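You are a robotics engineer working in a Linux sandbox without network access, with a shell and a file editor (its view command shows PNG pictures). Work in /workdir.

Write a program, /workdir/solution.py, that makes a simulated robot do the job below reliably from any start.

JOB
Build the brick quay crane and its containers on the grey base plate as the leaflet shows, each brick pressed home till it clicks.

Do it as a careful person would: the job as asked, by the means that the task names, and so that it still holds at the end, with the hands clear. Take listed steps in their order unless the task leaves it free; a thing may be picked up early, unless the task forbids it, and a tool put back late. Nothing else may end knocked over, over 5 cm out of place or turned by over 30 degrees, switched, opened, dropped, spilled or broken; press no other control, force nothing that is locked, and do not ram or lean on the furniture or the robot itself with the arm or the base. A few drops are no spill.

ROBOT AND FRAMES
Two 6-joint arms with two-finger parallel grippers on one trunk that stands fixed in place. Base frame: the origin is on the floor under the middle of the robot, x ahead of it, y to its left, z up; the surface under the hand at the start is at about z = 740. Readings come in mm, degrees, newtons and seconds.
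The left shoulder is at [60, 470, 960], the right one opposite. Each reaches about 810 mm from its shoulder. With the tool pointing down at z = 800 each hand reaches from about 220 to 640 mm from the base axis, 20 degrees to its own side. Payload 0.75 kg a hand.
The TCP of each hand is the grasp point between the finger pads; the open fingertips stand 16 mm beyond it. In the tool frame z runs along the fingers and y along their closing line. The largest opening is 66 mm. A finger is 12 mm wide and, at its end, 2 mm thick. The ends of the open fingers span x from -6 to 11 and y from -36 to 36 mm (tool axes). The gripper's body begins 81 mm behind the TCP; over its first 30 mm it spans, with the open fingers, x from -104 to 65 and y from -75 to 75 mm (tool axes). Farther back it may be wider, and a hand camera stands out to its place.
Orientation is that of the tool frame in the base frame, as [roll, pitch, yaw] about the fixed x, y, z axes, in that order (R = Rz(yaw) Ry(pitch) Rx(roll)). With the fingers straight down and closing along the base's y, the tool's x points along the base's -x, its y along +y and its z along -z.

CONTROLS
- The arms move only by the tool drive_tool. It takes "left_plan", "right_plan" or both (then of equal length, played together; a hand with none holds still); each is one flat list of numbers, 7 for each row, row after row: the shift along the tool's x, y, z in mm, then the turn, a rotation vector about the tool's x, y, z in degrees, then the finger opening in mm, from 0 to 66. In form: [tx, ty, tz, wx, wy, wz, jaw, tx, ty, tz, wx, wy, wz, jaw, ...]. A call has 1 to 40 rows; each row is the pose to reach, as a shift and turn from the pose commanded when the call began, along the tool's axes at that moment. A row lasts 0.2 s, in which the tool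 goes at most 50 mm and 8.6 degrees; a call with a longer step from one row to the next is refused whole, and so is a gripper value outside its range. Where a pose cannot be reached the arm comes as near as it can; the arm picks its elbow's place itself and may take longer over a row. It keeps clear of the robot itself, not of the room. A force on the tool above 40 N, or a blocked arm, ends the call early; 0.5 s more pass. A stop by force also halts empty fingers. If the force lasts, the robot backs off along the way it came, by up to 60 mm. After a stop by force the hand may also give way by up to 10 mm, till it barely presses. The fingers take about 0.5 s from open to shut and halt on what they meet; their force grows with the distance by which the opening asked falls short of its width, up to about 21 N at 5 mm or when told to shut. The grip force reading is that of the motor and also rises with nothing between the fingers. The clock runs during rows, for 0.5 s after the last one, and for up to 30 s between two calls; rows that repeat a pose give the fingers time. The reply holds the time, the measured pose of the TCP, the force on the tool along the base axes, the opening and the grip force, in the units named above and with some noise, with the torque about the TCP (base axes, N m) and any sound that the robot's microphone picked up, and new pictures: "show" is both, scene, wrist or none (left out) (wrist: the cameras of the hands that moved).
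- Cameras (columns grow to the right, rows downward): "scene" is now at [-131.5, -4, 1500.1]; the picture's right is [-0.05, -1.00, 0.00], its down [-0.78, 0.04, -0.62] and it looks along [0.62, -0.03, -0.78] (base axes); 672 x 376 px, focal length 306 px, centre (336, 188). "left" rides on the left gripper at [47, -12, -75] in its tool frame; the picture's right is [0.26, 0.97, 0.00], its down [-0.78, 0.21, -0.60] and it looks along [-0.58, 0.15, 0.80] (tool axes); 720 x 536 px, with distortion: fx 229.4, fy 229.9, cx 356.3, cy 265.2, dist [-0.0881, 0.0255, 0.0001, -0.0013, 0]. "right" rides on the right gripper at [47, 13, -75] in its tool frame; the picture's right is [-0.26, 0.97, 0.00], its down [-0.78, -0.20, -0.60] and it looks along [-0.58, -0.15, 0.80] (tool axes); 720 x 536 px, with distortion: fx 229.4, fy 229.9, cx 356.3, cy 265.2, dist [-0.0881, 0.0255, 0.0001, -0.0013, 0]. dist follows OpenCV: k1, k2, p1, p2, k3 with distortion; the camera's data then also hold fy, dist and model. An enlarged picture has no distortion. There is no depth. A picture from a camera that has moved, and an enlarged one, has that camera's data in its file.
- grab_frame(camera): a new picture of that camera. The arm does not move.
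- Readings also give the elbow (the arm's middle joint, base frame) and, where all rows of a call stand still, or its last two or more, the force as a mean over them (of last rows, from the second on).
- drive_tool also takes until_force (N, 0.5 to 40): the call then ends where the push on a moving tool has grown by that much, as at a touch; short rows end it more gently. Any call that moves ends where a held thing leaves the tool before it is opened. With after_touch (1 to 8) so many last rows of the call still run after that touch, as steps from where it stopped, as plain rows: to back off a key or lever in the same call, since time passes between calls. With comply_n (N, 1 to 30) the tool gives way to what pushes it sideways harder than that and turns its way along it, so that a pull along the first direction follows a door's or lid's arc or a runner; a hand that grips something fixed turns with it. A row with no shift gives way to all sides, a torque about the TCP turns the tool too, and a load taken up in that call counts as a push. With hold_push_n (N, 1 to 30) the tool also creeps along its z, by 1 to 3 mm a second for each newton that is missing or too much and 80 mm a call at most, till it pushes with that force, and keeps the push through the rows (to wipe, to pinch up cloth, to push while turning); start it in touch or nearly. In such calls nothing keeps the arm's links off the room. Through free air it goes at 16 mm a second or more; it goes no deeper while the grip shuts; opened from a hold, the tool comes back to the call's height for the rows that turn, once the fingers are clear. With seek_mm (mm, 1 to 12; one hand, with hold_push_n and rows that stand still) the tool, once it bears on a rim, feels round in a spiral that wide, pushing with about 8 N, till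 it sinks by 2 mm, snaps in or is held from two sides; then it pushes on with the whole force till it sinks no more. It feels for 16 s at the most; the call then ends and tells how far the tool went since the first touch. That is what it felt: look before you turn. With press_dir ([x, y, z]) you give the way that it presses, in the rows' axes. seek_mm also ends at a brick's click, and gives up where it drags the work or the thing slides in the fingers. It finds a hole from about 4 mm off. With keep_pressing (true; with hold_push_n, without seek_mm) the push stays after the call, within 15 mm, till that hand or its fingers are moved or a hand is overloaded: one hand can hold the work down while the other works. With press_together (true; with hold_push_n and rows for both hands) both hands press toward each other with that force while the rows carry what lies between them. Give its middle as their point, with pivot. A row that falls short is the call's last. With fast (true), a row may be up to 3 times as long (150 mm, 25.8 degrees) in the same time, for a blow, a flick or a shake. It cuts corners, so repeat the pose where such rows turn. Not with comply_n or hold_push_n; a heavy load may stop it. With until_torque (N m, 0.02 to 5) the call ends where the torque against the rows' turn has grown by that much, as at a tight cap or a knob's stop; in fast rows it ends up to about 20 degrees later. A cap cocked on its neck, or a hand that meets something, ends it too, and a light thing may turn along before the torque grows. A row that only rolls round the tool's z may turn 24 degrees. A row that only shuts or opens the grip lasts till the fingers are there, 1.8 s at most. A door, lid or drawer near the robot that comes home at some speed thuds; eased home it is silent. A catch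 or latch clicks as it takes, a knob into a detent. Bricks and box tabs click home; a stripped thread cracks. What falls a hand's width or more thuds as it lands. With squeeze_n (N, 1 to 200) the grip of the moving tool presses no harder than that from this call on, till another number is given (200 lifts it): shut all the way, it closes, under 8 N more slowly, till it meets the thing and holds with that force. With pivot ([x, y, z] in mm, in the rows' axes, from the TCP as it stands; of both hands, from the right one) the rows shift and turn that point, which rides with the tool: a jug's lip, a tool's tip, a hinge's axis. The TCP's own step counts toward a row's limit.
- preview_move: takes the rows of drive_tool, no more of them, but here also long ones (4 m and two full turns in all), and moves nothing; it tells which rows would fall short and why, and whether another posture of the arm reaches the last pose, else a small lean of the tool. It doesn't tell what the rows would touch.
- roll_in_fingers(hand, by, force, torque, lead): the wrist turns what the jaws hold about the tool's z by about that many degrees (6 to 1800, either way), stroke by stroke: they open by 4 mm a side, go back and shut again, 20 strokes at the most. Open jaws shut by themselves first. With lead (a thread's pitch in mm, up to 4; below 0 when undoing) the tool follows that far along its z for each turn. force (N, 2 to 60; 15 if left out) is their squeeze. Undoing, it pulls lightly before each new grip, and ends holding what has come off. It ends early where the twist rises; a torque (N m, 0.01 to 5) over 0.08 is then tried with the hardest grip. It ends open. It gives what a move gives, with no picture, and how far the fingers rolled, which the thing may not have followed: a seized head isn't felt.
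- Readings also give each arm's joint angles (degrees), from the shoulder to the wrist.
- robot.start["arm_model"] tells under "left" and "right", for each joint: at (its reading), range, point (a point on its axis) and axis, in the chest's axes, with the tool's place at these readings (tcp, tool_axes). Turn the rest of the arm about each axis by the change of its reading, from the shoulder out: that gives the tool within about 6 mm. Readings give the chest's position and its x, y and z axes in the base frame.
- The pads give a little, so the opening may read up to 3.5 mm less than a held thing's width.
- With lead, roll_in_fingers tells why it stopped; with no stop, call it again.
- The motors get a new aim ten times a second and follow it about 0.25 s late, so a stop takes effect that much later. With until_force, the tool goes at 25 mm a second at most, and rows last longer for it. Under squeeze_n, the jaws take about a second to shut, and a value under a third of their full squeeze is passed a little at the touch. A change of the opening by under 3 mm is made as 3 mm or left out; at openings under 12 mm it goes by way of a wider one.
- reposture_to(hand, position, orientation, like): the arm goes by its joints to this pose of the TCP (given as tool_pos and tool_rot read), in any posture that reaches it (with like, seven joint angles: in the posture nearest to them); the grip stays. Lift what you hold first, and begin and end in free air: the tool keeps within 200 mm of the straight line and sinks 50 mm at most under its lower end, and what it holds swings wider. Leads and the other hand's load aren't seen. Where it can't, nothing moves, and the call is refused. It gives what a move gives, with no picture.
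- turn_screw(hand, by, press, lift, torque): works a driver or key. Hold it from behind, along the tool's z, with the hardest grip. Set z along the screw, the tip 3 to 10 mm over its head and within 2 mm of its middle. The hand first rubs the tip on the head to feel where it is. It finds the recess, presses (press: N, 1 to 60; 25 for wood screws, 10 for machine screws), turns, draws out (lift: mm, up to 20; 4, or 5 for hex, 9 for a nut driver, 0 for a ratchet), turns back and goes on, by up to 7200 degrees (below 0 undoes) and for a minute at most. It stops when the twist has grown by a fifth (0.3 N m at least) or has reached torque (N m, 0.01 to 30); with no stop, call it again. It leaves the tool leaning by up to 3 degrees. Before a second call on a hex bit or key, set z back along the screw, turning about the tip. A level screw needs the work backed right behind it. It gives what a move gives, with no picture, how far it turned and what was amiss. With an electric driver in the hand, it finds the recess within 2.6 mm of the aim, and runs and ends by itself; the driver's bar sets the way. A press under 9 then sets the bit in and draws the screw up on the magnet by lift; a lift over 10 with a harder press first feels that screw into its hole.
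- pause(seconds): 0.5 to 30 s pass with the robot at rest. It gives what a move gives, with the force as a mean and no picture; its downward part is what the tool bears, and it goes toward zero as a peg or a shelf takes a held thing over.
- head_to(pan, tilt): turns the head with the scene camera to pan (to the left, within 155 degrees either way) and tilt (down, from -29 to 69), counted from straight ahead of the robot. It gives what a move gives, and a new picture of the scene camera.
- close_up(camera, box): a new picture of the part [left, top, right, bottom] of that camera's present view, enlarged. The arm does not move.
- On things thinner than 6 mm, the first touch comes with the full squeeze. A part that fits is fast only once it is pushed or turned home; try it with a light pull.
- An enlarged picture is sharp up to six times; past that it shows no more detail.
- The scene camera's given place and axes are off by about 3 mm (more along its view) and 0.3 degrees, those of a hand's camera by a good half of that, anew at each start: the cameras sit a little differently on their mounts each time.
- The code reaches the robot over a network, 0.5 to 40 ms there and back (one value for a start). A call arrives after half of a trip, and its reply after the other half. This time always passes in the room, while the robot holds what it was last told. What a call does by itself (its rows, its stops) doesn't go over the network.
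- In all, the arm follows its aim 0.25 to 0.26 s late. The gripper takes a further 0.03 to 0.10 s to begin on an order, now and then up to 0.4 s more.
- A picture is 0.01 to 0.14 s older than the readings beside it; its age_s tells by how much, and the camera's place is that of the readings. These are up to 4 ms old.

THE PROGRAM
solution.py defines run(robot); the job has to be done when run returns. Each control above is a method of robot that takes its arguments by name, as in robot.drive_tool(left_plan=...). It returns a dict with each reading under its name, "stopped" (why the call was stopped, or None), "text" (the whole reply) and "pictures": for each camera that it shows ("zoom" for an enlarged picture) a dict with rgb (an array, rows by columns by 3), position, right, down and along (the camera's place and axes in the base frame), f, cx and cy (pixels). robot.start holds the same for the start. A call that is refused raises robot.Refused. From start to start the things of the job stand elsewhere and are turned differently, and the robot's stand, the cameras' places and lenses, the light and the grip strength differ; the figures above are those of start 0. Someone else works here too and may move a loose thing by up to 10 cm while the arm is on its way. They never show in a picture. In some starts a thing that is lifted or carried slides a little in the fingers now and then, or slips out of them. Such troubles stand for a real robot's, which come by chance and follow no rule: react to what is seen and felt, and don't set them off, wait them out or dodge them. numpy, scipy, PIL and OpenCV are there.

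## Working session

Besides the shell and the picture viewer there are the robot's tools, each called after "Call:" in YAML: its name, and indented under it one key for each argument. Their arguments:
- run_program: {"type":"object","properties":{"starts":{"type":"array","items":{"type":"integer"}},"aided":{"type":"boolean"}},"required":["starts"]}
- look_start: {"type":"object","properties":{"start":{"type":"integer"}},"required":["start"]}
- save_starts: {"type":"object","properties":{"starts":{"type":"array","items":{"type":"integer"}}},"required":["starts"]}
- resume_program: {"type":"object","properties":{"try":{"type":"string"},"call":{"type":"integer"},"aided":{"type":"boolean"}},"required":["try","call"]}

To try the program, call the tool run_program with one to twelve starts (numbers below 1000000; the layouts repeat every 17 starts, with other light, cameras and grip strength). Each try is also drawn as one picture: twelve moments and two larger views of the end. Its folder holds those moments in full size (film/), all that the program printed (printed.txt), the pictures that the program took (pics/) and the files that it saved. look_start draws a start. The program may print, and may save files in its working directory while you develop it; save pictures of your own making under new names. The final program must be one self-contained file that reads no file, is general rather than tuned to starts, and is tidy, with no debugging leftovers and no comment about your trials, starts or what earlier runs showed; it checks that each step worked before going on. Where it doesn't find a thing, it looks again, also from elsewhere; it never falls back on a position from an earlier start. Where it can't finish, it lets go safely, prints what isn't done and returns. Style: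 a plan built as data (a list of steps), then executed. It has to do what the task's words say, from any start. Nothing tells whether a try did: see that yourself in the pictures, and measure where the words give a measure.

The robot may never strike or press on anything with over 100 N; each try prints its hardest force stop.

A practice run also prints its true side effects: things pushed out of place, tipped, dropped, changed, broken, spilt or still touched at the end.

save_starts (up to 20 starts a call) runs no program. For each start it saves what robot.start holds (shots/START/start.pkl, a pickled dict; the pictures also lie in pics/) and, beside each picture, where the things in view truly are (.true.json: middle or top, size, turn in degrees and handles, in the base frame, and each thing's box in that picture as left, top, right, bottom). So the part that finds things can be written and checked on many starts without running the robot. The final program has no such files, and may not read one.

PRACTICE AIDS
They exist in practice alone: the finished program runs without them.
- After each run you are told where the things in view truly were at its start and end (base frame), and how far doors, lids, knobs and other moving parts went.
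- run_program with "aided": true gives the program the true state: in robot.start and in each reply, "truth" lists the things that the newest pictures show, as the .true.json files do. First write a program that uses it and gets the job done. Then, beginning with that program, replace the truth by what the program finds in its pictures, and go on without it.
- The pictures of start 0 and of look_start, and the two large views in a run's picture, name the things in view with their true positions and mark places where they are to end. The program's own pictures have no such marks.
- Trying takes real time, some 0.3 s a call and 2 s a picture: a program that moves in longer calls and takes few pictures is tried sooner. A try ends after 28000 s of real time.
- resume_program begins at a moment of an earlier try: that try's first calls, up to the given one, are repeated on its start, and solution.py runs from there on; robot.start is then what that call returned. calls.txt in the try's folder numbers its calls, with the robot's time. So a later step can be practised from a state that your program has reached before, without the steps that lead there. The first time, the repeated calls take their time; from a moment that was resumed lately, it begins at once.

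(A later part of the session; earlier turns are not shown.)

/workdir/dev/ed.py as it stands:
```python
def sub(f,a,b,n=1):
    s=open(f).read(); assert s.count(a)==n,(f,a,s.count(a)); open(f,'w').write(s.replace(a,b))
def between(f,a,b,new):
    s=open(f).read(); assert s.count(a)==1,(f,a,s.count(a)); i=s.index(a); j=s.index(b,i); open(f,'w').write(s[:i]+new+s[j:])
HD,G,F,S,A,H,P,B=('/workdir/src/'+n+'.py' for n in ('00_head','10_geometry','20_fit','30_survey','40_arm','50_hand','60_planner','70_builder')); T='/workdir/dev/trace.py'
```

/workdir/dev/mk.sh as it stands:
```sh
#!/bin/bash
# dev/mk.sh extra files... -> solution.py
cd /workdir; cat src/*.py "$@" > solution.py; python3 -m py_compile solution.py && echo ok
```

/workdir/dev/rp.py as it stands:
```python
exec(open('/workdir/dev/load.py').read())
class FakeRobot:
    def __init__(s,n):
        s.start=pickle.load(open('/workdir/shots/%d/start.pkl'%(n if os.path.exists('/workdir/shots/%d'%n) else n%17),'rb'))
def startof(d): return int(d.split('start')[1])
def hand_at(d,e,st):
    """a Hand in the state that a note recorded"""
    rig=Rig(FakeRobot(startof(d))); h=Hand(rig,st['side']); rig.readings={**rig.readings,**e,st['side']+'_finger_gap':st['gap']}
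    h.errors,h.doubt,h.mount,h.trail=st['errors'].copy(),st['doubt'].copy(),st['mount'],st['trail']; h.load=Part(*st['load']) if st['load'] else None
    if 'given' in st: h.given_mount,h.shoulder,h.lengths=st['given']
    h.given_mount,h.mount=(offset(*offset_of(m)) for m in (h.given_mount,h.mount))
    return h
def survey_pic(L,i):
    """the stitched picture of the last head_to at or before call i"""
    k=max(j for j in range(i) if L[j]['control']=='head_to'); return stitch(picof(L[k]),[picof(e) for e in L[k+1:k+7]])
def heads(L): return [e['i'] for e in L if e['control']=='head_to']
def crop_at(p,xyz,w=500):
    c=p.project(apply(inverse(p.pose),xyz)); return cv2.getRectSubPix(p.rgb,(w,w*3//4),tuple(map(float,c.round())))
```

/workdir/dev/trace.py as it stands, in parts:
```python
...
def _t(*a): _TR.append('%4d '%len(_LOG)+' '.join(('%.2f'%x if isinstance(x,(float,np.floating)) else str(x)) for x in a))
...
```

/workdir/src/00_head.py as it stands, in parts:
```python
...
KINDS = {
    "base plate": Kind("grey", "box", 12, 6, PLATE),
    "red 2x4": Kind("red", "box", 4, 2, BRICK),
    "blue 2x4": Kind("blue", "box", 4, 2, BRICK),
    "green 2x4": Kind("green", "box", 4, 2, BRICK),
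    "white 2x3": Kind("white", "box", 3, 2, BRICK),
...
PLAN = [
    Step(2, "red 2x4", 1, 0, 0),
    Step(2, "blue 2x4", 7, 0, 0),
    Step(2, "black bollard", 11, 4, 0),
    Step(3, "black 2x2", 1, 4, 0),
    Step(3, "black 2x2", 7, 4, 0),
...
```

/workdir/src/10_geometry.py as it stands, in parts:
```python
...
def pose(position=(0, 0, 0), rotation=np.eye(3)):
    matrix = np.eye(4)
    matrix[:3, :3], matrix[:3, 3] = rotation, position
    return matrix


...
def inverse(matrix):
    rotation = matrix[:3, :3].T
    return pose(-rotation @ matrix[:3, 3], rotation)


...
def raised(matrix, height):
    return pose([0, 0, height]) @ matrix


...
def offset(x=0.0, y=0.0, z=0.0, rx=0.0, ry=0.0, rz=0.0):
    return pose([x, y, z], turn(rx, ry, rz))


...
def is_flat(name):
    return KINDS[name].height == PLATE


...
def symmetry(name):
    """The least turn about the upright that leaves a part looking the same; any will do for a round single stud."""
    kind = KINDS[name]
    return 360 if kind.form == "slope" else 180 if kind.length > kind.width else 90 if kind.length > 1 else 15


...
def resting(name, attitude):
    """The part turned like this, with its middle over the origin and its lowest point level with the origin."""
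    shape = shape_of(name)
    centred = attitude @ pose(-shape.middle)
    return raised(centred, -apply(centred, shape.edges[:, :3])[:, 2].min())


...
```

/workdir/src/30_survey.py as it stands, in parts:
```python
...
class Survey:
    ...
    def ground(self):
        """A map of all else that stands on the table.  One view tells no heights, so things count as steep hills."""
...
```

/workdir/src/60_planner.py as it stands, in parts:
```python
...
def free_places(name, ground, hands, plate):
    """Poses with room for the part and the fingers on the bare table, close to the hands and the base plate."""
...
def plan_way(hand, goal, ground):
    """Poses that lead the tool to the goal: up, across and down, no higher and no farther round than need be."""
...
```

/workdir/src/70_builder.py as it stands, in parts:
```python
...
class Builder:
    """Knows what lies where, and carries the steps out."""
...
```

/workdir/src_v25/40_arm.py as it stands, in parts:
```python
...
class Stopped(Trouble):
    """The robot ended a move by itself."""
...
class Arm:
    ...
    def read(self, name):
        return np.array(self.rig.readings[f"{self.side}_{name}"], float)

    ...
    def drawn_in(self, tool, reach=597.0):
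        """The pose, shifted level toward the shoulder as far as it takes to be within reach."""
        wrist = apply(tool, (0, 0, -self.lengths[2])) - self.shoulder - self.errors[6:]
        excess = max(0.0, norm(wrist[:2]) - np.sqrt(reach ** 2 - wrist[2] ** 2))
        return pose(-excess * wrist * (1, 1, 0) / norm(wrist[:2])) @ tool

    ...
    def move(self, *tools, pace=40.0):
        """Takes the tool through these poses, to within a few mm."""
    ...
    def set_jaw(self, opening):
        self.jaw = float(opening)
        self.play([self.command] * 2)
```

```bash
cd /workdir && python3 dev/lint.py; dev/mk.sh dev/trace.py && cat dev/t22.py && (timeout 560 python3 dev/t22.py '024_start10[0-3]' 2>&1 | tail -30)
```

```text
blank runs [] lines 2014
ok
# replays every logged survey and compares with what the run found
import os; os.environ['OMP_NUM_THREADS']=os.environ['OPENBLAS_NUM_THREADS']='1'
exec(open('/workdir/dev/rp.py').read()); cv2.setNumThreads(1)
def one(d):
    L=loadrun(d); out=[]; last=None; known=[]
    for e in L:
        if 'survey' in e['notes']:
            n=e['notes']['survey']; t0=time.time()
            if n['built']<19:
                s=Survey(survey_pic(L,e['i'])); T=s.find_plate(tuple(PLAN[:n['built']]),last); names=[p[0] for p in n['loose']]
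                parts=s.find_parts(names); s.ground()
                bad=[a for a,P in n['loose'] if not any(p.name==a and norm((p.pose-P)[:3,3])<2 for p in parts)]
                out.append('%d:b%d %s %d/%d %s %.0fs'%(e['i'],n['built'],'none' if T is None else '%.1f'%norm((T-n['plate'])[:3,3]),len(parts),len(names),bad,time.time()-t0))
            last=n['plate']
    return d+' '+' | '.join(out)
from multiprocessing import Pool
with Pool(2) as P:
    for r in P.imap(one,[d.split('/')[-1] for a in sys.argv[1:] for d in sorted(glob.glob('/workdir/runs/'+a))]): print(r,flush=True)
024_start100 13:b0 0.0 19/19 [] 17s
024_start101 13:b0 0.0 19/19 [] 17s | 219:b6 0.0 13/13 [] 15s | 481:b11 0.0 7/7 [] 26s
024_start102 13:b0 0.0 19/19 [] 18s | 42:b0 0.0 19/19 ['red 2x4'] 20s | 55:b0 0.0 19/19 ['red 2x4'] 19s | 78:b0 0.0 19/19 [] 19s | 93:b0 0.0 19/19 [] 19s | 114:b0 0.0 19/19 [] 18s | 127:b0 0.0 19/19 [] 18s | 148:b0 0.0 19/19 [] 18s
024_start103 13:b0 0.0 19/19 [] 19s | 210:b2 0.2 16/16 [] 16s | 264:b2 0.1 16/16 [] 16s | 311:b2 0.2 16/16 [] 15s | 365:b2 0.1 16/16 [] 16s | 428:b2 0.3 16/16 [] 13s | 482:b2 0.3 16/16 [] 15s | 545:b2 0.4 16/16 [] 15s
```

```bash
cd /workdir && cp -r src src_v26; (nohup python3 dev/t29.py > /tmp/t29.txt 2>&1 &)
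```

```text
(no output)
```

Call:
run_program:
  starts: [101,102,103,106,112,113,114,115]
  aided: true

```text
start 101: the program ran to its end; ended at 1173 s after 664 calls; force stops 0; side effects: none; picture: runs/026_start101/film.png
truly, at the start (base frame, mm): grey base plate middle [396.0, -131.0, 745.0], turned -91.0 degrees; red two-by-four brick middle [566.0, -224.0, 752.0], turned -62.0 degrees; blue two-by-four brick middle [457.0, -479.0, 752.0], turned -123.0 degrees; black round brick middle [289.0, -60.0, 752.0], turned -31.0 degrees; black two-by-two brick middle [463.0, -264.0, 752.0], turned -57.0 degrees; black two-by-two brick middle [578.0, -338.0, 752.0], turned 26.0 degrees; green two-by-four brick middle [353.0, 152.0, 752.0], turned -56.0 degrees; white two-by-three brick middle [314.0, 264.0, 752.0], turned 122.0 degrees; yellow two-by-two brick middle [573.0, -147.0, 752.0], turned -179.0 degrees; yellow two-by-two brick middle [297.0, -134.0, 752.0], turned -62.0 degrees; yellow two-by-two brick middle [371.0, -429.0, 752.0], turned 14.0 degrees; yellow two-by-two brick middle [375.0, -334.0, 752.0], turned -124.0 degrees; yellow two-by-ten building plate middle [471.0, 94.0, 745.0], turned -76.0 degrees; blue two-by-two brick middle [303.0, -315.0, 752.0], turned 57.0 degrees; red two-by-two brick middle [543.0, -93.0, 752.0], turned -65.0 degrees; clear blue two-by-two brick middle [401.0, -263.0, 752.0], turned 99.0 degrees
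truly, at the end (base frame, mm): grey base plate middle [398.0, -133.0, 745.0], turned -90.0 degrees; red two-by-four brick middle [366.0, -85.0, 758.0], turned 90.0 degrees; blue two-by-four brick middle [365.0, -181.0, 758.0], turned 90.0 degrees; black round brick middle [421.0, -221.0, 758.0], turned 99.0 degrees; black two-by-two brick middle [430.0, -69.0, 758.0], turned 90.0 degrees; black two-by-two brick middle [429.0, -165.0, 758.0], turned 180.0 degrees; green two-by-four brick middle [366.0, -101.0, 777.0], turned 90.0 degrees; white two-by-three brick middle [365.0, -173.0, 777.0], turned -90.0 degrees; yellow two-by-two brick middle [429.0, -165.0, 797.0], turned 0.0 degrees; yellow two-by-two brick middle [430.0, -69.0, 777.0], turned 180.0 degrees; yellow two-by-two brick middle [430.0, -69.0, 796.0], turned 180.0 degrees; yellow two-by-two brick middle [429.0, -165.0, 777.0], turned 180.0 degrees; yellow two-by-ten building plate middle [429.0, -133.0, 809.0], turned -90.0 degrees; blue two-by-two brick middle [430.0, -69.0, 822.0], turned 180.0 degrees; red two-by-two brick middle [430.0, -117.0, 822.0], turned 180.0 degrees; clear blue two-by-two brick middle [429.0, -165.0, 822.0], turned 0.0 degrees
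panel 8, clear 2x2: the clear 2x2 is not where it was
built 19 heard {'click': 19, 'pop': 0, 'thud': 0} calls 664 {'taps': 91, 'pics': 280, 'surveys': 3, 'pushes': 1, 'picks': 29} real 1838

start 102: the program ran to its end; ended at 1165 s after 646 calls; force stops 0; side effects: none; picture: runs/026_start102/film.png
truly, at the start (base frame, mm): grey base plate middle [414.0, -85.0, 745.0], turned 83.0 degrees; red two-by-four brick middle [579.0, -135.0, 752.0], turned -77.0 degrees; blue two-by-four brick middle [482.0, -277.0, 752.0], turned 54.0 degrees; black round brick middle [531.0, -177.0, 752.0], turned 23.0 degrees; black two-by-two brick middle [655.0, 137.0, 752.0], turned -104.0 degrees; black two-by-two brick middle [471.0, -374.0, 752.0], turned 148.0 degrees; green two-by-four brick middle [392.0, 388.0, 752.0], turned 113.0 degrees; white two-by-three brick middle [362.0, 62.0, 752.0], turned 87.0 degrees; yellow two-by-two brick middle [498.0, 221.0, 752.0], turned -7.0 degrees; yellow two-by-two brick middle [316.0, -56.0, 752.0], turned -11.0 degrees; yellow two-by-two brick middle [570.0, -225.0, 752.0], turned -77.0 degrees; yellow two-by-two brick middle [366.0, -236.0, 752.0], turned 3.0 degrees; yellow two-by-ten building plate middle [374.0, 222.0, 745.0], turned -21.0 degrees; blue two-by-two brick middle [302.0, -243.0, 752.0], turned 19.0 degrees; red two-by-two brick middle [405.0, 141.0, 752.0], turned -156.0 degrees; clear blue two-by-two brick middle [561.0, -309.0, 752.0], turned -47.0 degrees
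truly, at the end (base frame, mm): grey base plate middle [421.0, -83.0, 745.0], turned 83.0 degrees; red two-by-four brick middle [395.0, -31.0, 758.0], turned 83.0 degrees; blue two-by-four brick middle [383.0, -126.0, 758.0], turned -97.0 degrees; black round brick middle [434.0, -173.0, 758.0], turned -45.0 degrees; black two-by-two brick middle [448.0, -118.0, 758.0], turned -7.0 degrees; black two-by-two brick middle [460.0, -23.0, 758.0], turned -7.0 degrees; green two-by-four brick middle [393.0, -47.0, 777.0], turned -97.0 degrees; white two-by-three brick middle [384.0, -119.0, 777.0], turned 83.0 degrees; yellow two-by-two brick middle [448.0, -118.0, 797.0], turned -97.0 degrees; yellow two-by-two brick middle [460.0, -23.0, 777.0], turned 173.0 degrees; yellow two-by-two brick middle [460.0, -23.0, 797.0], turned 83.0 degrees; yellow two-by-two brick middle [448.0, -118.0, 777.0], turned -7.0 degrees; yellow two-by-ten building plate middle [452.0, -87.0, 809.0], turned 83.0 degrees; blue two-by-two brick middle [460.0, -23.0, 822.0], turned -97.0 degrees; red two-by-two brick middle [454.0, -71.0, 822.0], turned 83.0 degrees; clear blue two-by-two brick middle [448.0, -118.0, 822.0], turned 173.0 degrees
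built 19 heard {'click': 19, 'pop': 0, 'thud': 0} calls 646 {'taps': 97, 'pics': 269, 'surveys': 2, 'pushes': 1, 'picks': 27} real 1874

start 103: the program ran to its end; ended at 1117 s after 610 calls; force stops 0; side effects: none; picture: runs/026_start103/film.png
truly, at the start (base frame, mm): grey base plate middle [401.0, -73.0, 745.0], turned 90.0 degrees; red two-by-four brick middle [297.0, -269.0, 752.0], turned 80.0 degrees; blue two-by-four brick middle [441.0, -257.0, 752.0], turned -90.0 degrees; black round brick middle [547.0, 134.0, 752.0], turned -115.0 degrees; black two-by-two brick middle [431.0, 241.0, 752.0], turned -169.0 degrees; black two-by-two brick middle [485.0, 21.0, 752.0], turned -167.0 degrees; green two-by-four brick middle [335.0, 189.0, 752.0], turned 85.0 degrees; white two-by-three brick middle [308.0, 59.0, 752.0], turned -93.0 degrees; yellow two-by-two brick middle [641.0, 120.0, 752.0], turned 15.0 degrees; yellow two-by-two brick middle [530.0, -345.0, 752.0], turned -17.0 degrees; yellow two-by-two brick middle [378.0, -324.0, 752.0], turned 31.0 degrees; yellow two-by-two brick middle [314.0, -80.0, 752.0], turned 6.0 degrees; yellow two-by-ten building plate middle [534.0, -81.0, 745.0], turned 134.0 degrees; blue two-by-two brick middle [506.0, -220.0, 752.0], turned -14.0 degrees; red two-by-two brick middle [498.0, 160.0, 752.0], turned -108.0 degrees; clear blue two-by-two brick middle [376.0, -205.0, 752.0], turned -69.0 degrees
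truly, at the end (base frame, mm): grey base plate middle [392.0, -79.0, 745.0], turned 91.0 degrees; red two-by-four brick middle [359.0, -31.0, 758.0], turned -89.0 degrees; blue two-by-four brick middle [362.0, -127.0, 758.0], turned 91.0 degrees; black round brick middle [418.0, -166.0, 758.0], turned -115.0 degrees; black two-by-two brick middle [425.0, -110.0, 758.0], turned -179.0 degrees; black two-by-two brick middle [423.0, -14.0, 758.0], turned -179.0 degrees; green two-by-four brick middle [360.0, -47.0, 777.0], turned -89.0 degrees; white two-by-three brick middle [361.0, -119.0, 777.0], turned -89.0 degrees; yellow two-by-two brick middle [425.0, -110.0, 797.0], turned 1.0 degrees; yellow two-by-two brick middle [423.0, -14.0, 797.0], turned -179.0 degrees; yellow two-by-two brick middle [425.0, -110.0, 777.0], turned 1.0 degrees; yellow two-by-two brick middle [423.0, -14.0, 777.0], turned -89.0 degrees; yellow two-by-ten building plate middle [424.0, -78.0, 809.0], turned 91.0 degrees; blue two-by-two brick middle [423.0, -14.0, 822.0], turned -179.0 degrees; red two-by-two brick middle [424.0, -62.0, 822.0], turned 91.0 degrees; clear blue two-by-two brick middle [425.0, -110.0, 822.0], turned -89.0 degrees
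built 19 heard {'click': 19, 'pop': 0, 'thud': 0} calls 610 {'taps': 84, 'pics': 243, 'surveys': 2, 'pushes': 1, 'picks': 26} real 1648

start 106: the program ran to its end; ended at 1236 s after 663 calls; force stops 0; side effects: none; picture: runs/026_start106/film.png
truly, at the start (base frame, mm): grey base plate middle [511.0, -122.0, 745.0], turned -58.0 degrees; red two-by-four brick middle [577.0, -286.0, 752.0], turned 88.0 degrees; blue two-by-four brick middle [343.0, -72.0, 752.0], turned -68.0 degrees; black round brick middle [627.0, 137.0, 752.0], turned -139.0 degrees; black two-by-two brick middle [345.0, -199.0, 752.0], turned -66.0 degrees; black two-by-two brick middle [312.0, -256.0, 752.0], turned 10.0 degrees; green two-by-four brick middle [330.0, 170.0, 752.0], turned -68.0 degrees; white two-by-three brick middle [341.0, 86.0, 752.0], turned 1.0 degrees; yellow two-by-two brick middle [576.0, 23.0, 752.0], turned -9.0 degrees; yellow two-by-two brick middle [455.0, -282.0, 752.0], turned 95.0 degrees; yellow two-by-two brick middle [276.0, -70.0, 752.0], turned -144.0 degrees; yellow two-by-two brick middle [564.0, -436.0, 752.0], turned -26.0 degrees; yellow two-by-ten building plate middle [441.0, 158.0, 745.0], turned -114.0 degrees; blue two-by-two brick middle [307.0, -353.0, 752.0], turned -145.0 degrees; red two-by-two brick middle [528.0, 99.0, 752.0], turned 175.0 degrees; clear blue two-by-two brick middle [456.0, -382.0, 752.0], turned 112.0 degrees
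truly, at the end (base frame, mm): grey base plate middle [498.0, -134.0, 745.0], turned -57.0 degrees; red two-by-four brick middle [445.0, -111.0, 758.0], turned -57.0 degrees; blue two-by-four brick middle [497.0, -192.0, 758.0], turned 123.0 degrees; black round brick middle [566.0, -195.0, 758.0], turned 103.0 degrees; black two-by-two brick middle [491.0, -63.0, 758.0], turned -57.0 degrees; black two-by-two brick middle [542.0, -144.0, 758.0], turned 33.0 degrees; green two-by-four brick middle [454.0, -124.0, 777.0], turned -57.0 degrees; white two-by-three brick middle [493.0, -185.0, 777.0], turned 123.0 degrees; yellow two-by-two brick middle [542.0, -144.0, 796.0], turned -147.0 degrees; yellow two-by-two brick middle [490.0, -63.0, 777.0], turned 123.0 degrees; yellow two-by-two brick middle [542.0, -144.0, 777.0], turned 123.0 degrees; yellow two-by-two brick middle [490.0, -63.0, 796.0], turned -57.0 degrees; yellow two-by-ten building plate middle [525.0, -117.0, 809.0], turned 123.0 degrees; blue two-by-two brick middle [490.0, -63.0, 822.0], turned 123.0 degrees; red two-by-two brick middle [516.0, -103.0, 822.0], turned -57.0 degrees; clear blue two-by-two brick middle [542.0, -144.0, 822.0], turned 33.0 degrees
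panel 6, yellow 2x2: the yellow 2x2 is not where it was
built 19 heard {'click': 20, 'pop': 1, 'thud': 0} calls 663 {'taps': 92, 'pics': 271, 'surveys': 3, 'pushes': 2, 'picks': 29} real 1842

start 112: the program ran to its end; ended at 1165 s after 617 calls; force stops 0; side effects: none; picture: runs/026_start112/film.png
truly, at the start (base frame, mm): grey base plate middle [453.0, -16.0, 745.0], turned 95.0 degrees; red two-by-four brick middle [601.0, 46.0, 752.0], turned 59.0 degrees; blue two-by-four brick middle [417.0, -231.0, 752.0], turned -67.0 degrees; black round brick middle [713.0, 234.0, 752.0], turned 151.0 degrees; black two-by-two brick middle [341.0, 115.0, 752.0], turned 11.0 degrees; black two-by-two brick middle [546.0, -261.0, 752.0], turned -11.0 degrees; green two-by-four brick middle [385.0, 333.0, 752.0], turned 151.0 degrees; white two-by-three brick middle [555.0, 203.0, 752.0], turned 94.0 degrees; yellow two-by-two brick middle [521.0, -182.0, 752.0], turned 15.0 degrees; yellow two-by-two brick middle [550.0, -60.0, 752.0], turned -157.0 degrees; yellow two-by-two brick middle [358.0, -105.0, 752.0], turned 75.0 degrees; yellow two-by-two brick middle [336.0, -19.0, 752.0], turned 172.0 degrees; yellow two-by-ten building plate middle [488.0, 227.0, 745.0], turned -100.0 degrees; blue two-by-two brick middle [616.0, -167.0, 752.0], turned 85.0 degrees; red two-by-two brick middle [614.0, 200.0, 752.0], turned 141.0 degrees; clear blue two-by-two brick middle [612.0, -70.0, 752.0], turned -26.0 degrees
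truly, at the end (base frame, mm): grey base plate middle [452.0, -19.0, 745.0], turned 93.0 degrees; red two-by-four brick middle [417.0, 27.0, 758.0], turned -87.0 degrees; blue two-by-four brick middle [423.0, -69.0, 758.0], turned 93.0 degrees; black round brick middle [481.0, -106.0, 758.0], turned 81.0 degrees; black two-by-two brick middle [480.0, 46.0, 758.0], turned -87.0 degrees; black two-by-two brick middle [486.0, -49.0, 758.0], turned 3.0 degrees; green two-by-four brick middle [418.0, 11.0, 777.0], turned -86.0 degrees; white two-by-three brick middle [422.0, -61.0, 777.0], turned 94.0 degrees; yellow two-by-two brick middle [480.0, 46.0, 797.0], turned -87.0 degrees; yellow two-by-two brick middle [486.0, -49.0, 796.0], turned -176.0 degrees; yellow two-by-two brick middle [486.0, -49.0, 777.0], turned 3.0 degrees; yellow two-by-two brick middle [480.0, 46.0, 777.0], turned 93.0 degrees; yellow two-by-ten building plate middle [484.0, -17.0, 809.0], turned 94.0 degrees; blue two-by-two brick middle [480.0, 46.0, 822.0], turned -176.0 degrees; red two-by-two brick middle [483.0, -1.0, 822.0], turned 94.0 degrees; clear blue two-by-two brick middle [486.0, -49.0, 822.0], turned 3.0 degrees
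built 19 heard {'click': 20, 'pop': 1, 'thud': 0} calls 617 {'taps': 82, 'pics': 241, 'surveys': 2, 'pushes': 1, 'picks': 27} real 1732

start 113: the program ran to its end; ended at 956 s after 570 calls; force stops 0; side effects: none; picture: runs/026_start113/film.png
truly, at the start (base frame, mm): grey base plate middle [401.0, -273.0, 745.0], turned 90.0 degrees; red two-by-four brick middle [301.0, -250.0, 752.0], turned 131.0 degrees; blue two-by-four brick middle [395.0, -459.0, 752.0], turned 86.0 degrees; black round brick middle [433.0, -143.0, 752.0], turned 59.0 degrees; black two-by-two brick middle [526.0, -320.0, 752.0], turned 2.0 degrees; black two-by-two brick middle [291.0, -604.0, 752.0], turned 141.0 degrees; green two-by-four brick middle [510.0, 32.0, 752.0], turned 87.0 degrees; white two-by-three brick middle [487.0, -239.0, 752.0], turned -79.0 degrees; yellow two-by-two brick middle [501.0, -393.0, 752.0], turned 45.0 degrees; yellow two-by-two brick middle [481.0, -485.0, 752.0], turned -125.0 degrees; yellow two-by-two brick middle [327.0, -546.0, 752.0], turned 175.0 degrees; yellow two-by-two brick middle [460.0, -602.0, 752.0], turned -146.0 degrees; yellow two-by-ten building plate middle [397.0, -10.0, 745.0], turned -84.0 degrees; blue two-by-two brick middle [382.0, -614.0, 752.0], turned 41.0 degrees; red two-by-two brick middle [666.0, -109.0, 752.0], turned 101.0 degrees; clear blue two-by-two brick middle [331.0, -403.0, 752.0], turned -89.0 degrees
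truly, at the end (base frame, mm): grey base plate middle [398.0, -277.0, 745.0], turned 90.0 degrees; red two-by-four brick middle [366.0, -229.0, 758.0], turned -90.0 degrees; blue two-by-four brick middle [366.0, -325.0, 758.0], turned -90.0 degrees; black round brick middle [422.0, -364.0, 758.0], turned -23.0 degrees; black two-by-two brick middle [430.0, -212.0, 758.0], turned -90.0 degrees; black two-by-two brick middle [430.0, -308.0, 758.0], turned 90.0 degrees; green two-by-four brick middle [366.0, -245.0, 777.0], turned 90.0 degrees; white two-by-three brick middle [366.0, -317.0, 777.0], turned 90.0 degrees; yellow two-by-two brick middle [430.0, -212.0, 777.0], turned -90.0 degrees; yellow two-by-two brick middle [430.0, -308.0, 777.0], turned -180.0 degrees; yellow two-by-two brick middle [430.0, -212.0, 796.0], turned 0.0 degrees; yellow two-by-two brick middle [430.0, -308.0, 797.0], turned -180.0 degrees; yellow two-by-ten building plate middle [430.0, -276.0, 809.0], turned 90.0 degrees; blue two-by-two brick middle [430.0, -212.0, 822.0], turned -90.0 degrees; red two-by-two brick middle [430.0, -260.0, 822.0], turned 0.0 degrees; clear blue two-by-two brick middle [430.0, -308.0, 822.0], turned -180.0 degrees
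built 19 heard {'click': 19, 'pop': 0, 'thud': 0} calls 570 {'taps': 84, 'pics': 246, 'surveys': 2, 'pushes': 1, 'picks': 21} real 1578

start 114: the program ran to its end; ended at 1081 s after 583 calls; force stops 0; side effects: none; picture: runs/026_start114/film.png
truly, at the start (base frame, mm): grey base plate middle [395.0, -67.0, 745.0], turned 86.0 degrees; red two-by-four brick middle [449.0, -298.0, 752.0], turned -149.0 degrees; blue two-by-four brick middle [338.0, -243.0, 752.0], turned 94.0 degrees; black round brick middle [295.0, 193.0, 752.0], turned 139.0 degrees; black two-by-two brick middle [409.0, 67.0, 752.0], turned 2.0 degrees; black two-by-two brick middle [472.0, -232.0, 752.0], turned 170.0 degrees; green two-by-four brick middle [613.0, 159.0, 752.0], turned -2.0 degrees; white two-by-three brick middle [500.0, -23.0, 752.0], turned -72.0 degrees; yellow two-by-two brick middle [539.0, 84.0, 752.0], turned 132.0 degrees; yellow two-by-two brick middle [296.0, -111.0, 752.0], turned -148.0 degrees; yellow two-by-two brick middle [354.0, -368.0, 752.0], turned 30.0 degrees; yellow two-by-two brick middle [290.0, -395.0, 752.0], turned -143.0 degrees; yellow two-by-ten building plate middle [361.0, 118.0, 745.0], turned 178.0 degrees; blue two-by-two brick middle [272.0, -211.0, 752.0], turned 168.0 degrees; red two-by-two brick middle [488.0, 163.0, 752.0], turned 146.0 degrees; clear blue two-by-two brick middle [496.0, -100.0, 752.0], turned -52.0 degrees
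truly, at the end (base frame, mm): grey base plate middle [399.0, -64.0, 745.0], turned 87.0 degrees; red two-by-four brick middle [370.0, -14.0, 758.0], turned -93.0 degrees; blue two-by-four brick middle [364.0, -110.0, 758.0], turned -93.0 degrees; black round brick middle [417.0, -153.0, 758.0], turned 70.0 degrees; black two-by-two brick middle [429.0, -98.0, 758.0], turned 177.0 degrees; black two-by-two brick middle [434.0, -2.0, 758.0], turned -3.0 degrees; green two-by-four brick middle [369.0, -30.0, 777.0], turned -93.0 degrees; white two-by-three brick middle [364.0, -102.0, 777.0], turned -93.0 degrees; yellow two-by-two brick middle [429.0, -98.0, 796.0], turned 177.0 degrees; yellow two-by-two brick middle [434.0, -2.0, 777.0], turned 87.0 degrees; yellow two-by-two brick middle [429.0, -98.0, 777.0], turned -3.0 degrees; yellow two-by-two brick middle [434.0, -2.0, 797.0], turned 87.0 degrees; yellow two-by-ten building plate middle [430.0, -66.0, 809.0], turned -93.0 degrees; blue two-by-two brick middle [434.0, -2.0, 822.0], turned 87.0 degrees; red two-by-two brick middle [431.0, -50.0, 822.0], turned -3.0 degrees; clear blue two-by-two brick middle [428.0, -98.0, 822.0], turned -94.0 degrees
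built 19 heard {'click': 21, 'pop': 2, 'thud': 0} calls 583 {'taps': 81, 'pics': 241, 'surveys': 2, 'pushes': 2, 'picks': 23} real 1692

start 115: the program ran to its end; ended at 1158 s after 611 calls; force stops 0; side effects: none; picture: runs/026_start115/film.png
truly, at the start (base frame, mm): grey base plate middle [387.0, -90.0, 745.0], turned 86.0 degrees; red two-by-four brick middle [555.0, -24.0, 752.0], turned 75.0 degrees; blue two-by-four brick middle [413.0, -255.0, 752.0], turned -127.0 degrees; black round brick middle [486.0, -187.0, 752.0], turned 163.0 degrees; black two-by-two brick middle [388.0, 69.0, 752.0], turned -109.0 degrees; black two-by-two brick middle [316.0, -240.0, 752.0], turned -73.0 degrees; green two-by-four brick middle [334.0, 305.0, 752.0], turned -30.0 degrees; white two-by-three brick middle [491.0, 48.0, 752.0], turned 13.0 degrees; yellow two-by-two brick middle [591.0, 114.0, 752.0], turned -116.0 degrees; yellow two-by-two brick middle [515.0, -234.0, 752.0], turned -106.0 degrees; yellow two-by-two brick middle [285.0, -176.0, 752.0], turned 75.0 degrees; yellow two-by-two brick middle [391.0, -376.0, 752.0], turned -166.0 degrees; yellow two-by-ten building plate middle [485.0, 260.0, 745.0], turned 180.0 degrees; blue two-by-two brick middle [485.0, -423.0, 752.0], turned -133.0 degrees; red two-by-two brick middle [454.0, 142.0, 752.0], turned -87.0 degrees; clear blue two-by-two brick middle [512.0, -356.0, 752.0], turned 160.0 degrees
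truly, at the end (base frame, mm): grey base plate middle [385.0, -93.0, 745.0], turned 86.0 degrees; red two-by-four brick middle [356.0, -43.0, 758.0], turned -94.0 degrees; blue two-by-four brick middle [350.0, -139.0, 758.0], turned 86.0 degrees; black round brick middle [403.0, -183.0, 758.0], turned 96.0 degrees; black two-by-two brick middle [415.0, -127.0, 758.0], turned -94.0 degrees; black two-by-two brick middle [421.0, -31.0, 758.0], turned 176.0 degrees; green two-by-four brick middle [355.0, -59.0, 777.0], turned 86.0 degrees; white two-by-three brick middle [350.0, -131.0, 777.0], turned 86.0 degrees; yellow two-by-two brick middle [415.0, -127.0, 797.0], turned -94.0 degrees; yellow two-by-two brick middle [415.0, -127.0, 777.0], turned 86.0 degrees; yellow two-by-two brick middle [421.0, -31.0, 777.0], turned -4.0 degrees; yellow two-by-two brick middle [421.0, -31.0, 797.0], turned -4.0 degrees; yellow two-by-ten building plate middle [417.0, -95.0, 809.0], turned 86.0 degrees; blue two-by-two brick middle [421.0, -32.0, 822.0], turned -94.0 degrees; red two-by-two brick middle [418.0, -79.0, 822.0], turned 176.0 degrees; clear blue two-by-two brick middle [415.0, -127.0, 822.0], turned -4.0 degrees
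panel 4, green 2x4: the green 2x4 is not where it was
built 19 heard {'click': 19, 'pop': 0, 'thud': 0} calls 611 {'taps': 80, 'pics': 247, 'surveys': 3, 'pushes': 1, 'picks': 26} real 1808
```

```bash
cd /workdir && for r in 106 112 114; do echo "--- $r"; grep -n -E "STEP|pop" runs/026_start$r/trace.txt | grep -B1 pop; done; cat /tmp/t29.txt
```

```text
--- 106
216: 199 == STEP 6 white 2x3 t=382
255: 240       >> ['heard: pop']
--- 112
107:  89 == STEP 2 black bollard t=196
143: 128       >> ['heard: pop, click']
--- 114
79:  67 == STEP 2 black bollard t=139
138: 117       >> ['heard: pop']
143: 120       >> ['heard: click, pop']
  0 L0  red 2x4           180 | r c7.8(5.2) tilt 29 r0 o46 > 59 r0 => 90 5s | r c2.7(0.0) tilt 39 r0 o46 > 50 r0 => 0 2s 162MB
  1 L1  yellow 2x2         90 | r c7.8(5.2) tilt 0 r0 o37 > 0 r0 => 90 14s | r c3.0(0.0) tilt 49 r0 o46 > 40 r0 => 0 9s 263MB
  2 L2  clear 2x2         180 | r c7.9(5.2) tilt 34 r0 o46 > 55 r0 => 90 18s | l c3.0(0.0) tilt 49 r0 o46 > 40 r0 => 0 9s 265MB
  3 L3  black bollard on  180 | l c10.0(5.6) tilt 49 r0 o29 > 40 r0 => 90 16s | r c3.1(0.0) tilt 49 r0 o29 > 40 r0 => 0 4s 263MB
  4 L4  yellow 2x2        180 | l c8.1(5.2) tilt 45 r0 o46 > 45 r0 => 90 19s | r c2.7(0.0) tilt 39 r0 o46 > 50 r0 => 0 10s 265MB
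  5 L5  blue slope        180 | r c15.2(12.0) tilt 30 r0 o46 > 30 r0 => 180 2s | l c7.9(5.2) tilt 34 r0 o46 > 55 r0 => 90 5s | l c2.7(0.0) tilt 39 r0 o46 > 50 r0 => 0 2s 263MB
  6 L6  black 2x2          90 | r c3.9(0.0) tilt 49 r0 o46 > 40 r0 => 0 2s 263MB
  7 L7  yellow beam       180 | l c2.5(0.0) tilt 15 r0 o46 > 96 r0 => 68 1s 263MB
  8 L8  orange lamp       180 | l c8.0(5.2) tilt 40 r0 o29 > 50 r0 => 90 135s | r c3.0(0.0) tilt 49 r0 o29 > 40 r0 => 0 29s 275MB
  9 L9  white 2x3          90 | r c3.7(0.0) tilt 39 r0 o62 > 50 r0 => 0 8s 265MB
 10 L10 red 2x2           180 | l c12.9(5.2) tilt 49 r0 o46 > 40 r0 => 90 5s | l c3.0(0.0) tilt 49 r0 o46 > 40 r0 => 0 42s 265MB
 11 L11 blue 2x4           90 | r c7.8(5.2) tilt 0 r0 o46 > 0 r0 => 90 53s | r c2.7(0.0) tilt 39 r0 o46 > 50 r0 => 0 19s 265MB
 12 L12 yellow 2x2        180 | r c7.9(5.2) tilt 34 r0 o46 > 55 r0 => 90 74s | r c3.0(0.0) tilt 49 r0 o46 > 40 r0 => 0 11s 265MB
 13 L13 white roof        180 | r c8.3(5.2) tilt 34 r0 o46 > 55 r0 => 90 45s | r c4.3(0.3) tilt 54 r0 o46 > 34 r0 => 0 22s 283MB
 14 L14 black 2x2          90 | r c2.7(0.0) tilt 39 r0 o46 > 50 r0 => 0 9s 265MB
 15 L15 yellow 2x2        180 | r c7.9(5.2) tilt 34 r0 o46 > 55 r0 => 90 27s | r c2.7(0.0) tilt 39 r0 o46 > 50 r0 => 0 11s 273MB
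 16 L16 black drum        180 | l c8.8(5.2) tilt 45 r0 o45 > 52 r28 => 90 19s | r c3.0(0.0) tilt 49 r0 o46 > 40 r0 => 0 10s 283MB
 17 L0  green 2x4     on  180 | r c13.8(5.2) tilt 24 r0 o46 > 65 r0 => 90 5s | r c3.0(0.0) tilt 49 r0 o46 > 40 r0 => 0 8s 283MB
 18 L1  blue 2x2          180 | r c8.4(5.2) tilt 45 r0 o46 > 45 r0 => 90 8s | r c2.7(0.0) tilt 39 r0 o46 > 50 r0 => 0 11s 273MB
 19 L2  red 2x4           180 | r c7.8(5.2) tilt 30 r0 o46 > 60 r0 => 90 6s | r c2.7(0.0) tilt 39 r0 o46 > 50 r0 => 0 4s 283MB
 20 L3  yellow 2x2        180 | r c8.1(5.2) tilt 34 r0 o46 > 55 r0 => 90 21s | r c2.7(0.0) tilt 39 r0 o46 > 50 r0 => 0 12s 283MB
 21 L4  clear 2x2          90 | r c2.7(0.0) tilt 39 r0 o46 > 50 r0 => 0 7s 273MB
 22 L5  black bollard on  180 | l c8.5(5.8) tilt 39 r0 o29 > 50 r0 => 90 69s | r c2.7(0.0) tilt 39 r0 o29 > 50 r0 => 0 6s 273MB
 23 L6  yellow 2x2         90 | r c6.4(2.8) tilt 44 r0 o46 > 45 r0 => 0 52s 283MB
 24 L7  blue slope        142 | r c14.5(12.0) tilt 2 r0 o46 > 40 r0 => 180 4s | l c14.5(12.0) tilt 0 r0 o46 > 0 r0 => 180 11s | l c14.5(12.0) tilt 0 r0 o46 > 0 r0 => 180 13s | l c14.5(12.0) tilt 0 r0 o46 > 0 r0 => 180 12s 283MB
 25 L8  black 2x2     on  180 | r c9.8(5.2) tilt 45 r0 o46 > 45 r0 => 90 23s | r c3.0(0.0) tilt 49 r0 o46 > 40 r0 => 0 12s 273MB
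 26 L9  yellow beam       180 | r c2.5(0.0) tilt 15 r0 o46 > 96 r0 => 68 1s 273MB
 27 L10 orange lamp        90 | r c2.7(0.0) tilt 39 r0 o29 > 50 r0 => 0 3s 273MB
 28 L11 white 2x3         180 | r c8.0(5.4) tilt 29 r0 o46 > 59 r0 => 90 11s | l c2.7(0.0) tilt 39 r0 o46 > 50 r0 => 0 6s 283MB
 29 L12 red 2x2           180 | r c7.9(5.2) tilt 34 r0 o46 > 55 r0 => 90 25s | r c2.7(0.0) tilt 39 r0 o46 > 50 r0 => 0 10s 273MB
 30 L13 blue 2x4           90 | r c7.8(5.2) tilt 0 r0 o46 > 0 r0 => 90 12s | r c2.7(0.0) tilt 39 r0 o46 > 50 r0 => 0 4s 283MB
 31 L14 yellow 2x2    on  180 | r c7.9(5.2) tilt 34 r0 o46 > 55 r0 => 90 21s | l c2.7(0.0) tilt 39 r0 o46 > 50 r0 => 0 11s 283MB
 32 L15 white roof        180 | r c7.9(5.2) tilt 34 r0 o46 > 55 r0 => 90 28s | l c4.3(0.5) tilt 49 r0 o46 > 39 r0 => 0 62s 300MB
 33 L16 black 2x2         180 | r c7.9(5.2) tilt 34 r0 o46 > 55 r0 => 90 29s | r c2.7(0.0) tilt 39 r0 o46 > 50 r0 => 0 15s 283MB
 34 L0  yellow 2x2         90 | r c3.2(0.0) tilt 39 r0 o46 > 50 r0 => 0 11s 283MB
 35 L1  black drum         90 | r c11.1(5.2) tilt 15 r14 o45 > 15 r14 => 90 15s | r c2.7(0.0) tilt 39 r0 o45 > 50 r0 => 0 19s 283MB
 36 L2  green 2x4          90 | r c7.8(5.2) tilt 29 r0 o37 > 59 r0 => 90 12s | r c2.7(0.0) tilt 39 r0 o46 > 50 r0 => 0 12s 300MB
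 37 L3  blue 2x2           90 | r c7.8(5.2) tilt 0 r0 o46 > 0 r0 => 90 34s | l c3.0(0.0) tilt 49 r0 o46 > 40 r0 => 0 12s 300MB
```

```bash
cd /workdir && cat > /tmp/e1.py <<'EOF'
exec(open('/workdir/dev/ed.py').read())
between(P,'    A flat part does not stand on its edge','    poses = (spots[:, None]','''    An end that is too thin to stand on is set down aslant, so that the part tips onto its foot.
    """
    spots = free_places(name, ground, hands, plate)
    ends = (68,) if is_flat(name) else (90, -45) if KINDS[name].form == "slope" else (90,)
    attitudes = [offset(rx=roll) for roll in (0, 90, 180)] + [offset(ry=pitch) for pitch in ends]
    ways = [resting(name, offset(rz=yaw) @ attitude)
            for yaw, attitude in product(range(0, 360, max(symmetry(name), 90)), attitudes)]
''')
EOF
python3 /tmp/e1.py; cat dev/tr.sh; dev/tr.sh 026_start106 215 262 | cut -c1-150; dev/tr.sh 026_start112 112 132 | cut -c1-150;  dev/tr.sh 026_start114 100 124 | cut -c1-150
```

```text
#!/bin/bash
# tr.sh RUN from to [grep -v pattern]
awk -v a=$2 -v b=$3 '$1>=a && $1<=b' /workdir/runs/$1/trace.txt | grep -Ev "${4:-^$}" | sed -E 's/ +/ /g; s/\[ /[/; s/ \]/]/; s/-0\.( |\])/0\1/g; s/\.( |\])/\1/g' | cut -c1-170
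 215 put [299.4 0.3 0]
 215 pick right white 2x3 [299.4 0.3 0] lean 0 roll 0 twist -0 open 48 cost 0.0
 218 locate 0.82 305 [0 0.3 -0.7 0 0 -0.1]
 219 descend miss [0.6 0.7 0.9] Fz 3.70
 220 locate 0.84 302 [0 -0.5 -0.9 0.2 0 0]
 221 grip 30.50
 223 load 0.71 274 [0.1 0 0 -0.2 0.2 0.1] gap 30.50 over -7.0
 223 fit_on right
 225 locate 0.73 1253 [0.2 -0.2 0.9 0 0 0.1]
 226 load 0.74 274 [-0.1 0 0.1 0 -0.1 0] gap 30.50 over -6.9
 226 rel [1.5 -0.8 40.2 0.3 -0.2 0.1] miss 1.67
 227 descend miss [-0.7 -0.4 -1.2] Fz 3.10
 228 locate 0.68 973 [0.2 -0.1 0.7 -0.1 0 0]
 229 load 0.76 274 [0 0 0 0.1 0 0] gap 30.50 over -6.9
 229 rel [0 -0.5 2.6 0 0 -0.3] miss 0.61
 230 descend miss [0 -1.4 0.2] Fz 4.20
 231 locate 0.68 997 [0.2 -0.1 0.6 -0.1 0 0]
 232 load 0.76 274 [0 0 0 0 0 0] gap 30.50 over -6.9
 232 rel [1.3 -0.5 4.2 0.2 0.1 0] miss 1.37
 233 descend miss [1.2 0.1 0.1] Fz 3.90
 234 locate 0.68 999 [0.1 0.2 0.6 -0.1 0 0.1]
 235 load 0.77 274 [0 0 0 0 0 0] gap 30.50 over -6.9
 235 rel [0.7 0.7 4.1 0.1 0.2 -0.1] miss 1.00
 236 descend miss [0 -0.2 -0.5] Fz 3.40
 237 locate 0.68 944 [0.2 0 0.3 -0.1 0 0]
 238 load 0.76 274 [0 0 0 0 0 0] gap 30.50 over -6.9
 238 rel [-0.1 0.1 3.6 0.1 0.2 0.1] miss 0.17
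 239 >> ['heard: click']
 239 press 12 moved [-0.7 -0.5 -3.3] F [-5.8 -3.8 12.7]
 240 >> ['heard: pop']
 240 press 0 moved [-0.5 -0.4 0] F [3.6 2.7 1.6]
 241 locate 0.67 910 [0 -1 0.3 -0.1 0 0.2]
 242 load 0.77 274 [0 0 0 0 -0.1 0] gap 30.50 over -6.9
 242 rel [-0.1 -0.1 0.1 -0.3 0.1 0] miss 0.10
 242 caught True
 244 fitted False
 244 push_home
 246 locate 0.74 1566 [-0.2 0.3 0.3 0 0 0]
 246 off_seat 0.65
 247 descend miss [-0.3 0.2 -0.1] Fz 3.30
 248 >> ['heard: click']
 248 press 14 moved [-0.8 -0.9 -1.8] F [-6.4 -4.1 15.7]
 249 press 0 moved [-1 -0.6 0.1] F [-8.4 -5.5 1.1]
 250 pushed True
 250 == STEP 7 yellow 2x2 t=476
 250 pick right yellow 2x2 [460.1 -283.8 4.6] lean -12 roll 0 twist -0 open 48 cost 1.0
 252 locate 0.76 229 [0.3 0.3 0.3 0 -0.1 -0.3]
 253 descend miss [1.4 0.1 0.7] Fz 2.40
 254 locate 0.81 221 [0.1 -0.2 0.5 0 0.1 0]
 255 grip 30.50
 257 load 0.77 193 [0 0.1 0.3 0.1 -0.2 -0.2] gap 30.50 over -6.0
 257 fit_on right
 259 locate 0.75 1915 [0.2 -0.7 -0.2 0 -0.2 -0.2]
 260 load 0.75 193 [-0.1 0 0 0 0.1 -0.1] gap 30.50 over -6.0
 260 rel [-0.2 0.2 43.8 0.2 0.2 0.2] miss 0.33
 261 descend miss [-1.5 0.1 0.6] Fz 2.00
 262 locate 0.71 1466 [-0.2 0.1 0 0 -0.1 0]
 112 grip 14.30
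 114 load 0.56 81 [0.8 0.3 0 -0.1 -1.3 0] gap 14.30 over -4.8
 114 fit_on right
 116 locate 0.79 1214 [-0.6 0 0 0.2 0 0.2]
 117 load 0.57 81 [0 0 0 0 -0.1 0] gap 14.30 over -4.8
 117 rel [2.2 0 41.4 -0.1 -0.2 -0.4] miss 2.22
 118 descend miss [-0.5 -0.8 0.5] Fz 3.30
 119 locate 0.74 958 [0.2 0 0 0.1 0 0]
 120 load 0.52 81 [0 0 0 0 0.1 0] gap 14.30 over -4.8
 120 rel [-0.1 -0.4 4.2 0.1 0 0.1] miss 0.46
 121 descend miss [2.3 1.1 2.7] Fz 7.30
 122 locate 0.73 933 [-0.5 0.8 0.1 0.1 0 0.3]
 123 load 0.52 81 [0 0 0 0 0 0] gap 14.30 over -4.8
 123 rel [0.1 1.4 6.5 0.4 0.1 -0.2] miss 1.39
 123 lower [-1.2 0.2 2.6]
 124 descend miss [0.4 -0.5 -0.6] Fz 2.70
 125 locate 0.73 939 [-0.4 0.2 0 0.1 0 0.1]
 126 load 0.50 81 [0 0 0 -0.1 0 0] gap 14.30 over -4.8
 126 rel [0.5 -0.1 3.4 -0.1 0.1 0] miss 0.53
 127 >> ['heard: click']
 127 press 10 moved [-0.5 -1.1 -3.6] F [-3.3 -4 11.8]
 128 >> ['heard: pop, click']
 128 press 0 moved [-0.4 -0.2 -0.1] F [6.4 6.2 3.5]
 130 fitted True
 130 == STEP 3 black 2x2 t=276
 130 pick left black 2x2 [339.7 117.5 11.3] lean 6 roll 0 twist -0 open 48 cost 0.4
 100 grip 14.30
 102 load 0.61 68 [0.6 -0.2 -0.9 -0.1 1.3 0] gap 14.30 over -7.3
 102 fit_on right
 105 locate 0.77 1267 [0.7 0 0 0 0 -0.1]
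 106 load 0.62 68 [0 -0.1 0 -0.1 0 0] gap 14.30 over -7.3
 106 rel [-2.2 -0.3 39.6 0 0.2 0.3] miss 2.25
 107 descend miss [-0.2 1.6 0.8] Fz 3.00
 108 locate 0.73 969 [-0.1 -0.1 0 0 0 0]
 109 load 0.62 68 [0 0 0 0 0 0] gap 14.30 over -7.3
 109 rel [-1.5 0.3 4.4 0.1 0.4 -0.1] miss 1.57
 110 descend miss [-0.3 0.3 -1.1] Fz 6.50
 111 locate 0.70 910 [0.1 -0.2 -0.1 0 0 0]
 112 load 0.60 68 [0 0 0 0 0 0] gap 14.30 over -7.3
 112 rel [-0.2 0 2.7 0.1 0.2 0] miss 0.16
 112 lower [0.6 -0.1 -1.2]
 113 descend miss [0.1 0.1 -1.1] Fz 4.50
 114 locate 0.72 901 [-0.3 0.3 -0.3 0 -0.1 0]
 115 load 0.59 68 [0 0 0 0 0.1 0] gap 14.30 over -7.3
 115 rel [0.1 0 2.8 -0.1 0.1 0.2] miss 0.12
 116 >> ['heard: click']
 116 press 10 moved [-0.3 -0.2 -2.8] F [3.7 2.7 9.6]
 117 >> ['heard: pop']
 117 press 0 moved [-0.7 -0.5 0.2] F [-5.3 -5.8 2.1]
 118 locate 0.70 876 [0.7 -0.5 0.2 0 0 -0.2]
 119 load 0.57 68 [0 0 0 0 0.2 0] gap 14.30 over -7.3
 119 rel [0.8 -0.3 -1.4 -0.3 0 0.4] miss 0.87
 120 >> ['heard: click, pop']
 121 locate 0.17 967 [0.4 0.7 0.3 -0.1 0 -0.8]
 122 caught True
 124 fitted False
 124 push_home
```

```bash
cd /workdir && for d in runs/02[2346]_*; do grep -E "STEP|pop" $d/trace.txt | grep -B1 pop | tr '\n' ' ' | sed "s/  */ /g" | cut -c1-220 | sed "s|^|$d|" | grep . ; done; dev/tr.sh 026_start114 124 134 | cut -c1-120
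```

```text
runs/022_start41 477 == STEP 12 blue 2x2 t=895 498 >> ['heard: pop, click, click'] 
runs/022_start43 318 == STEP 11 yellow beam t=566 354 >> ['heard: click, pop'] 
runs/024_start101 332 == STEP 11 yellow beam t=588 475 >> ['heard: pop, pop, thud, thud'] 
runs/024_start110 320 == STEP 9 yellow 2x2 t=603 352 >> ['heard: pop'] -- 507 == STEP 14 clear 2x2 t=936 534 >> ['heard: pop'] 
runs/026_start106 199 == STEP 6 white 2x3 t=382 240 >> ['heard: pop'] 
runs/026_start112 89 == STEP 2 black bollard t=196 128 >> ['heard: pop, click'] 
runs/026_start114 67 == STEP 2 black bollard t=139 117 >> ['heard: pop'] 120 >> ['heard: click, pop'] 
 124 fitted False
 124 push_home
 126 locate 0.77 1435 [-1.7 1.3 -0.2 0 0 0.6]
 126 off_seat 1.25
 127 descend miss [1.2 1.2 3.4] Fz 6.90
 128 >> ['heard: click']
 128 press 14 moved [-0.4 0 -0.4] F [5.4 6 19]
 129 press 0 moved [-0.1 -0.1 0.2] F [-3.7 -3.2 4.8]
 130 pushed True
 130 == STEP 3 black 2x2 t=272
 130 pick right black 2x2 [476.1 -226.7 80] lean -6 roll 0 twist -0 open 48 cost 0.6
 132 locate 0.68 229 [-0.5 0.7 -0.1 0 0 0.3]
 133 descend miss [-0.8 -0.7 0.5] Fz 2.70
 134 locate 0.74 223 [-0.2 0 -0.2 -0.1 0 0.1]
```

```bash
cd /workdir && cat > dev/e21.py <<'EOF'


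# ---- dev: lets parts slip out on their way to the seat
_fit_on=Builder.fit_on; _DROPS={}
def _slipping(b,h,step,seat):
    if not _DROPS:
        rng=np.random.default_rng(int(b.plate[0,3]*1e4)); _DROPS.update(rng=rng,at=set(rng.choice(19,5,replace=False).tolist()))
    k=PLAN.index(step)
    if k in _DROPS['at']:
        _DROPS['at'].remove(k); rng=_DROPS['rng']
        way=plan_way(h,h.drawn_in(raised(b.plate@seat,35)@inverse(h.load.pose)),b.ground())
        h.move(*way[:1+rng.integers(len(way))]); at=h.pose@h.load.pose
        h.set_jaw(h.gap+10); h.set_jaw(0); _t('DROP',step.kind,at[:3,3]); print('DROP',k,step.kind)
        raise Stopped('dropped')
    return _fit_on(b,h,step,seat)
Builder.fit_on=_slipping
EOF
dev/mk.sh dev/trace.py dev/e21.py; python3 dev/t29.py 24 5
```

```text
ok
 24 L7  blue slope        142 | r c14.5(12.0) tilt 2 r0 o46 > 40 r0 => 180 5s | l c14.5(12.0) tilt 0 r0 o46 > 0 r0 => 180 11s | l c14.5(12.0) tilt 0 r0 o46 > 0 r0 => 180 12s | l c14.5(12.0) tilt 0 r0 o46 > 0 r0 => 180 17s 161MB
  5 L5  blue slope        180 | r c15.2(12.0) tilt 30 r0 o46 > 30 r0 => 180 3s | l c7.9(5.2) tilt 34 r0 o46 > 55 r0 => 90 7s | l c2.7(0.0) tilt 39 r0 o46 > 50 r0 => 0 3s 154MB
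```

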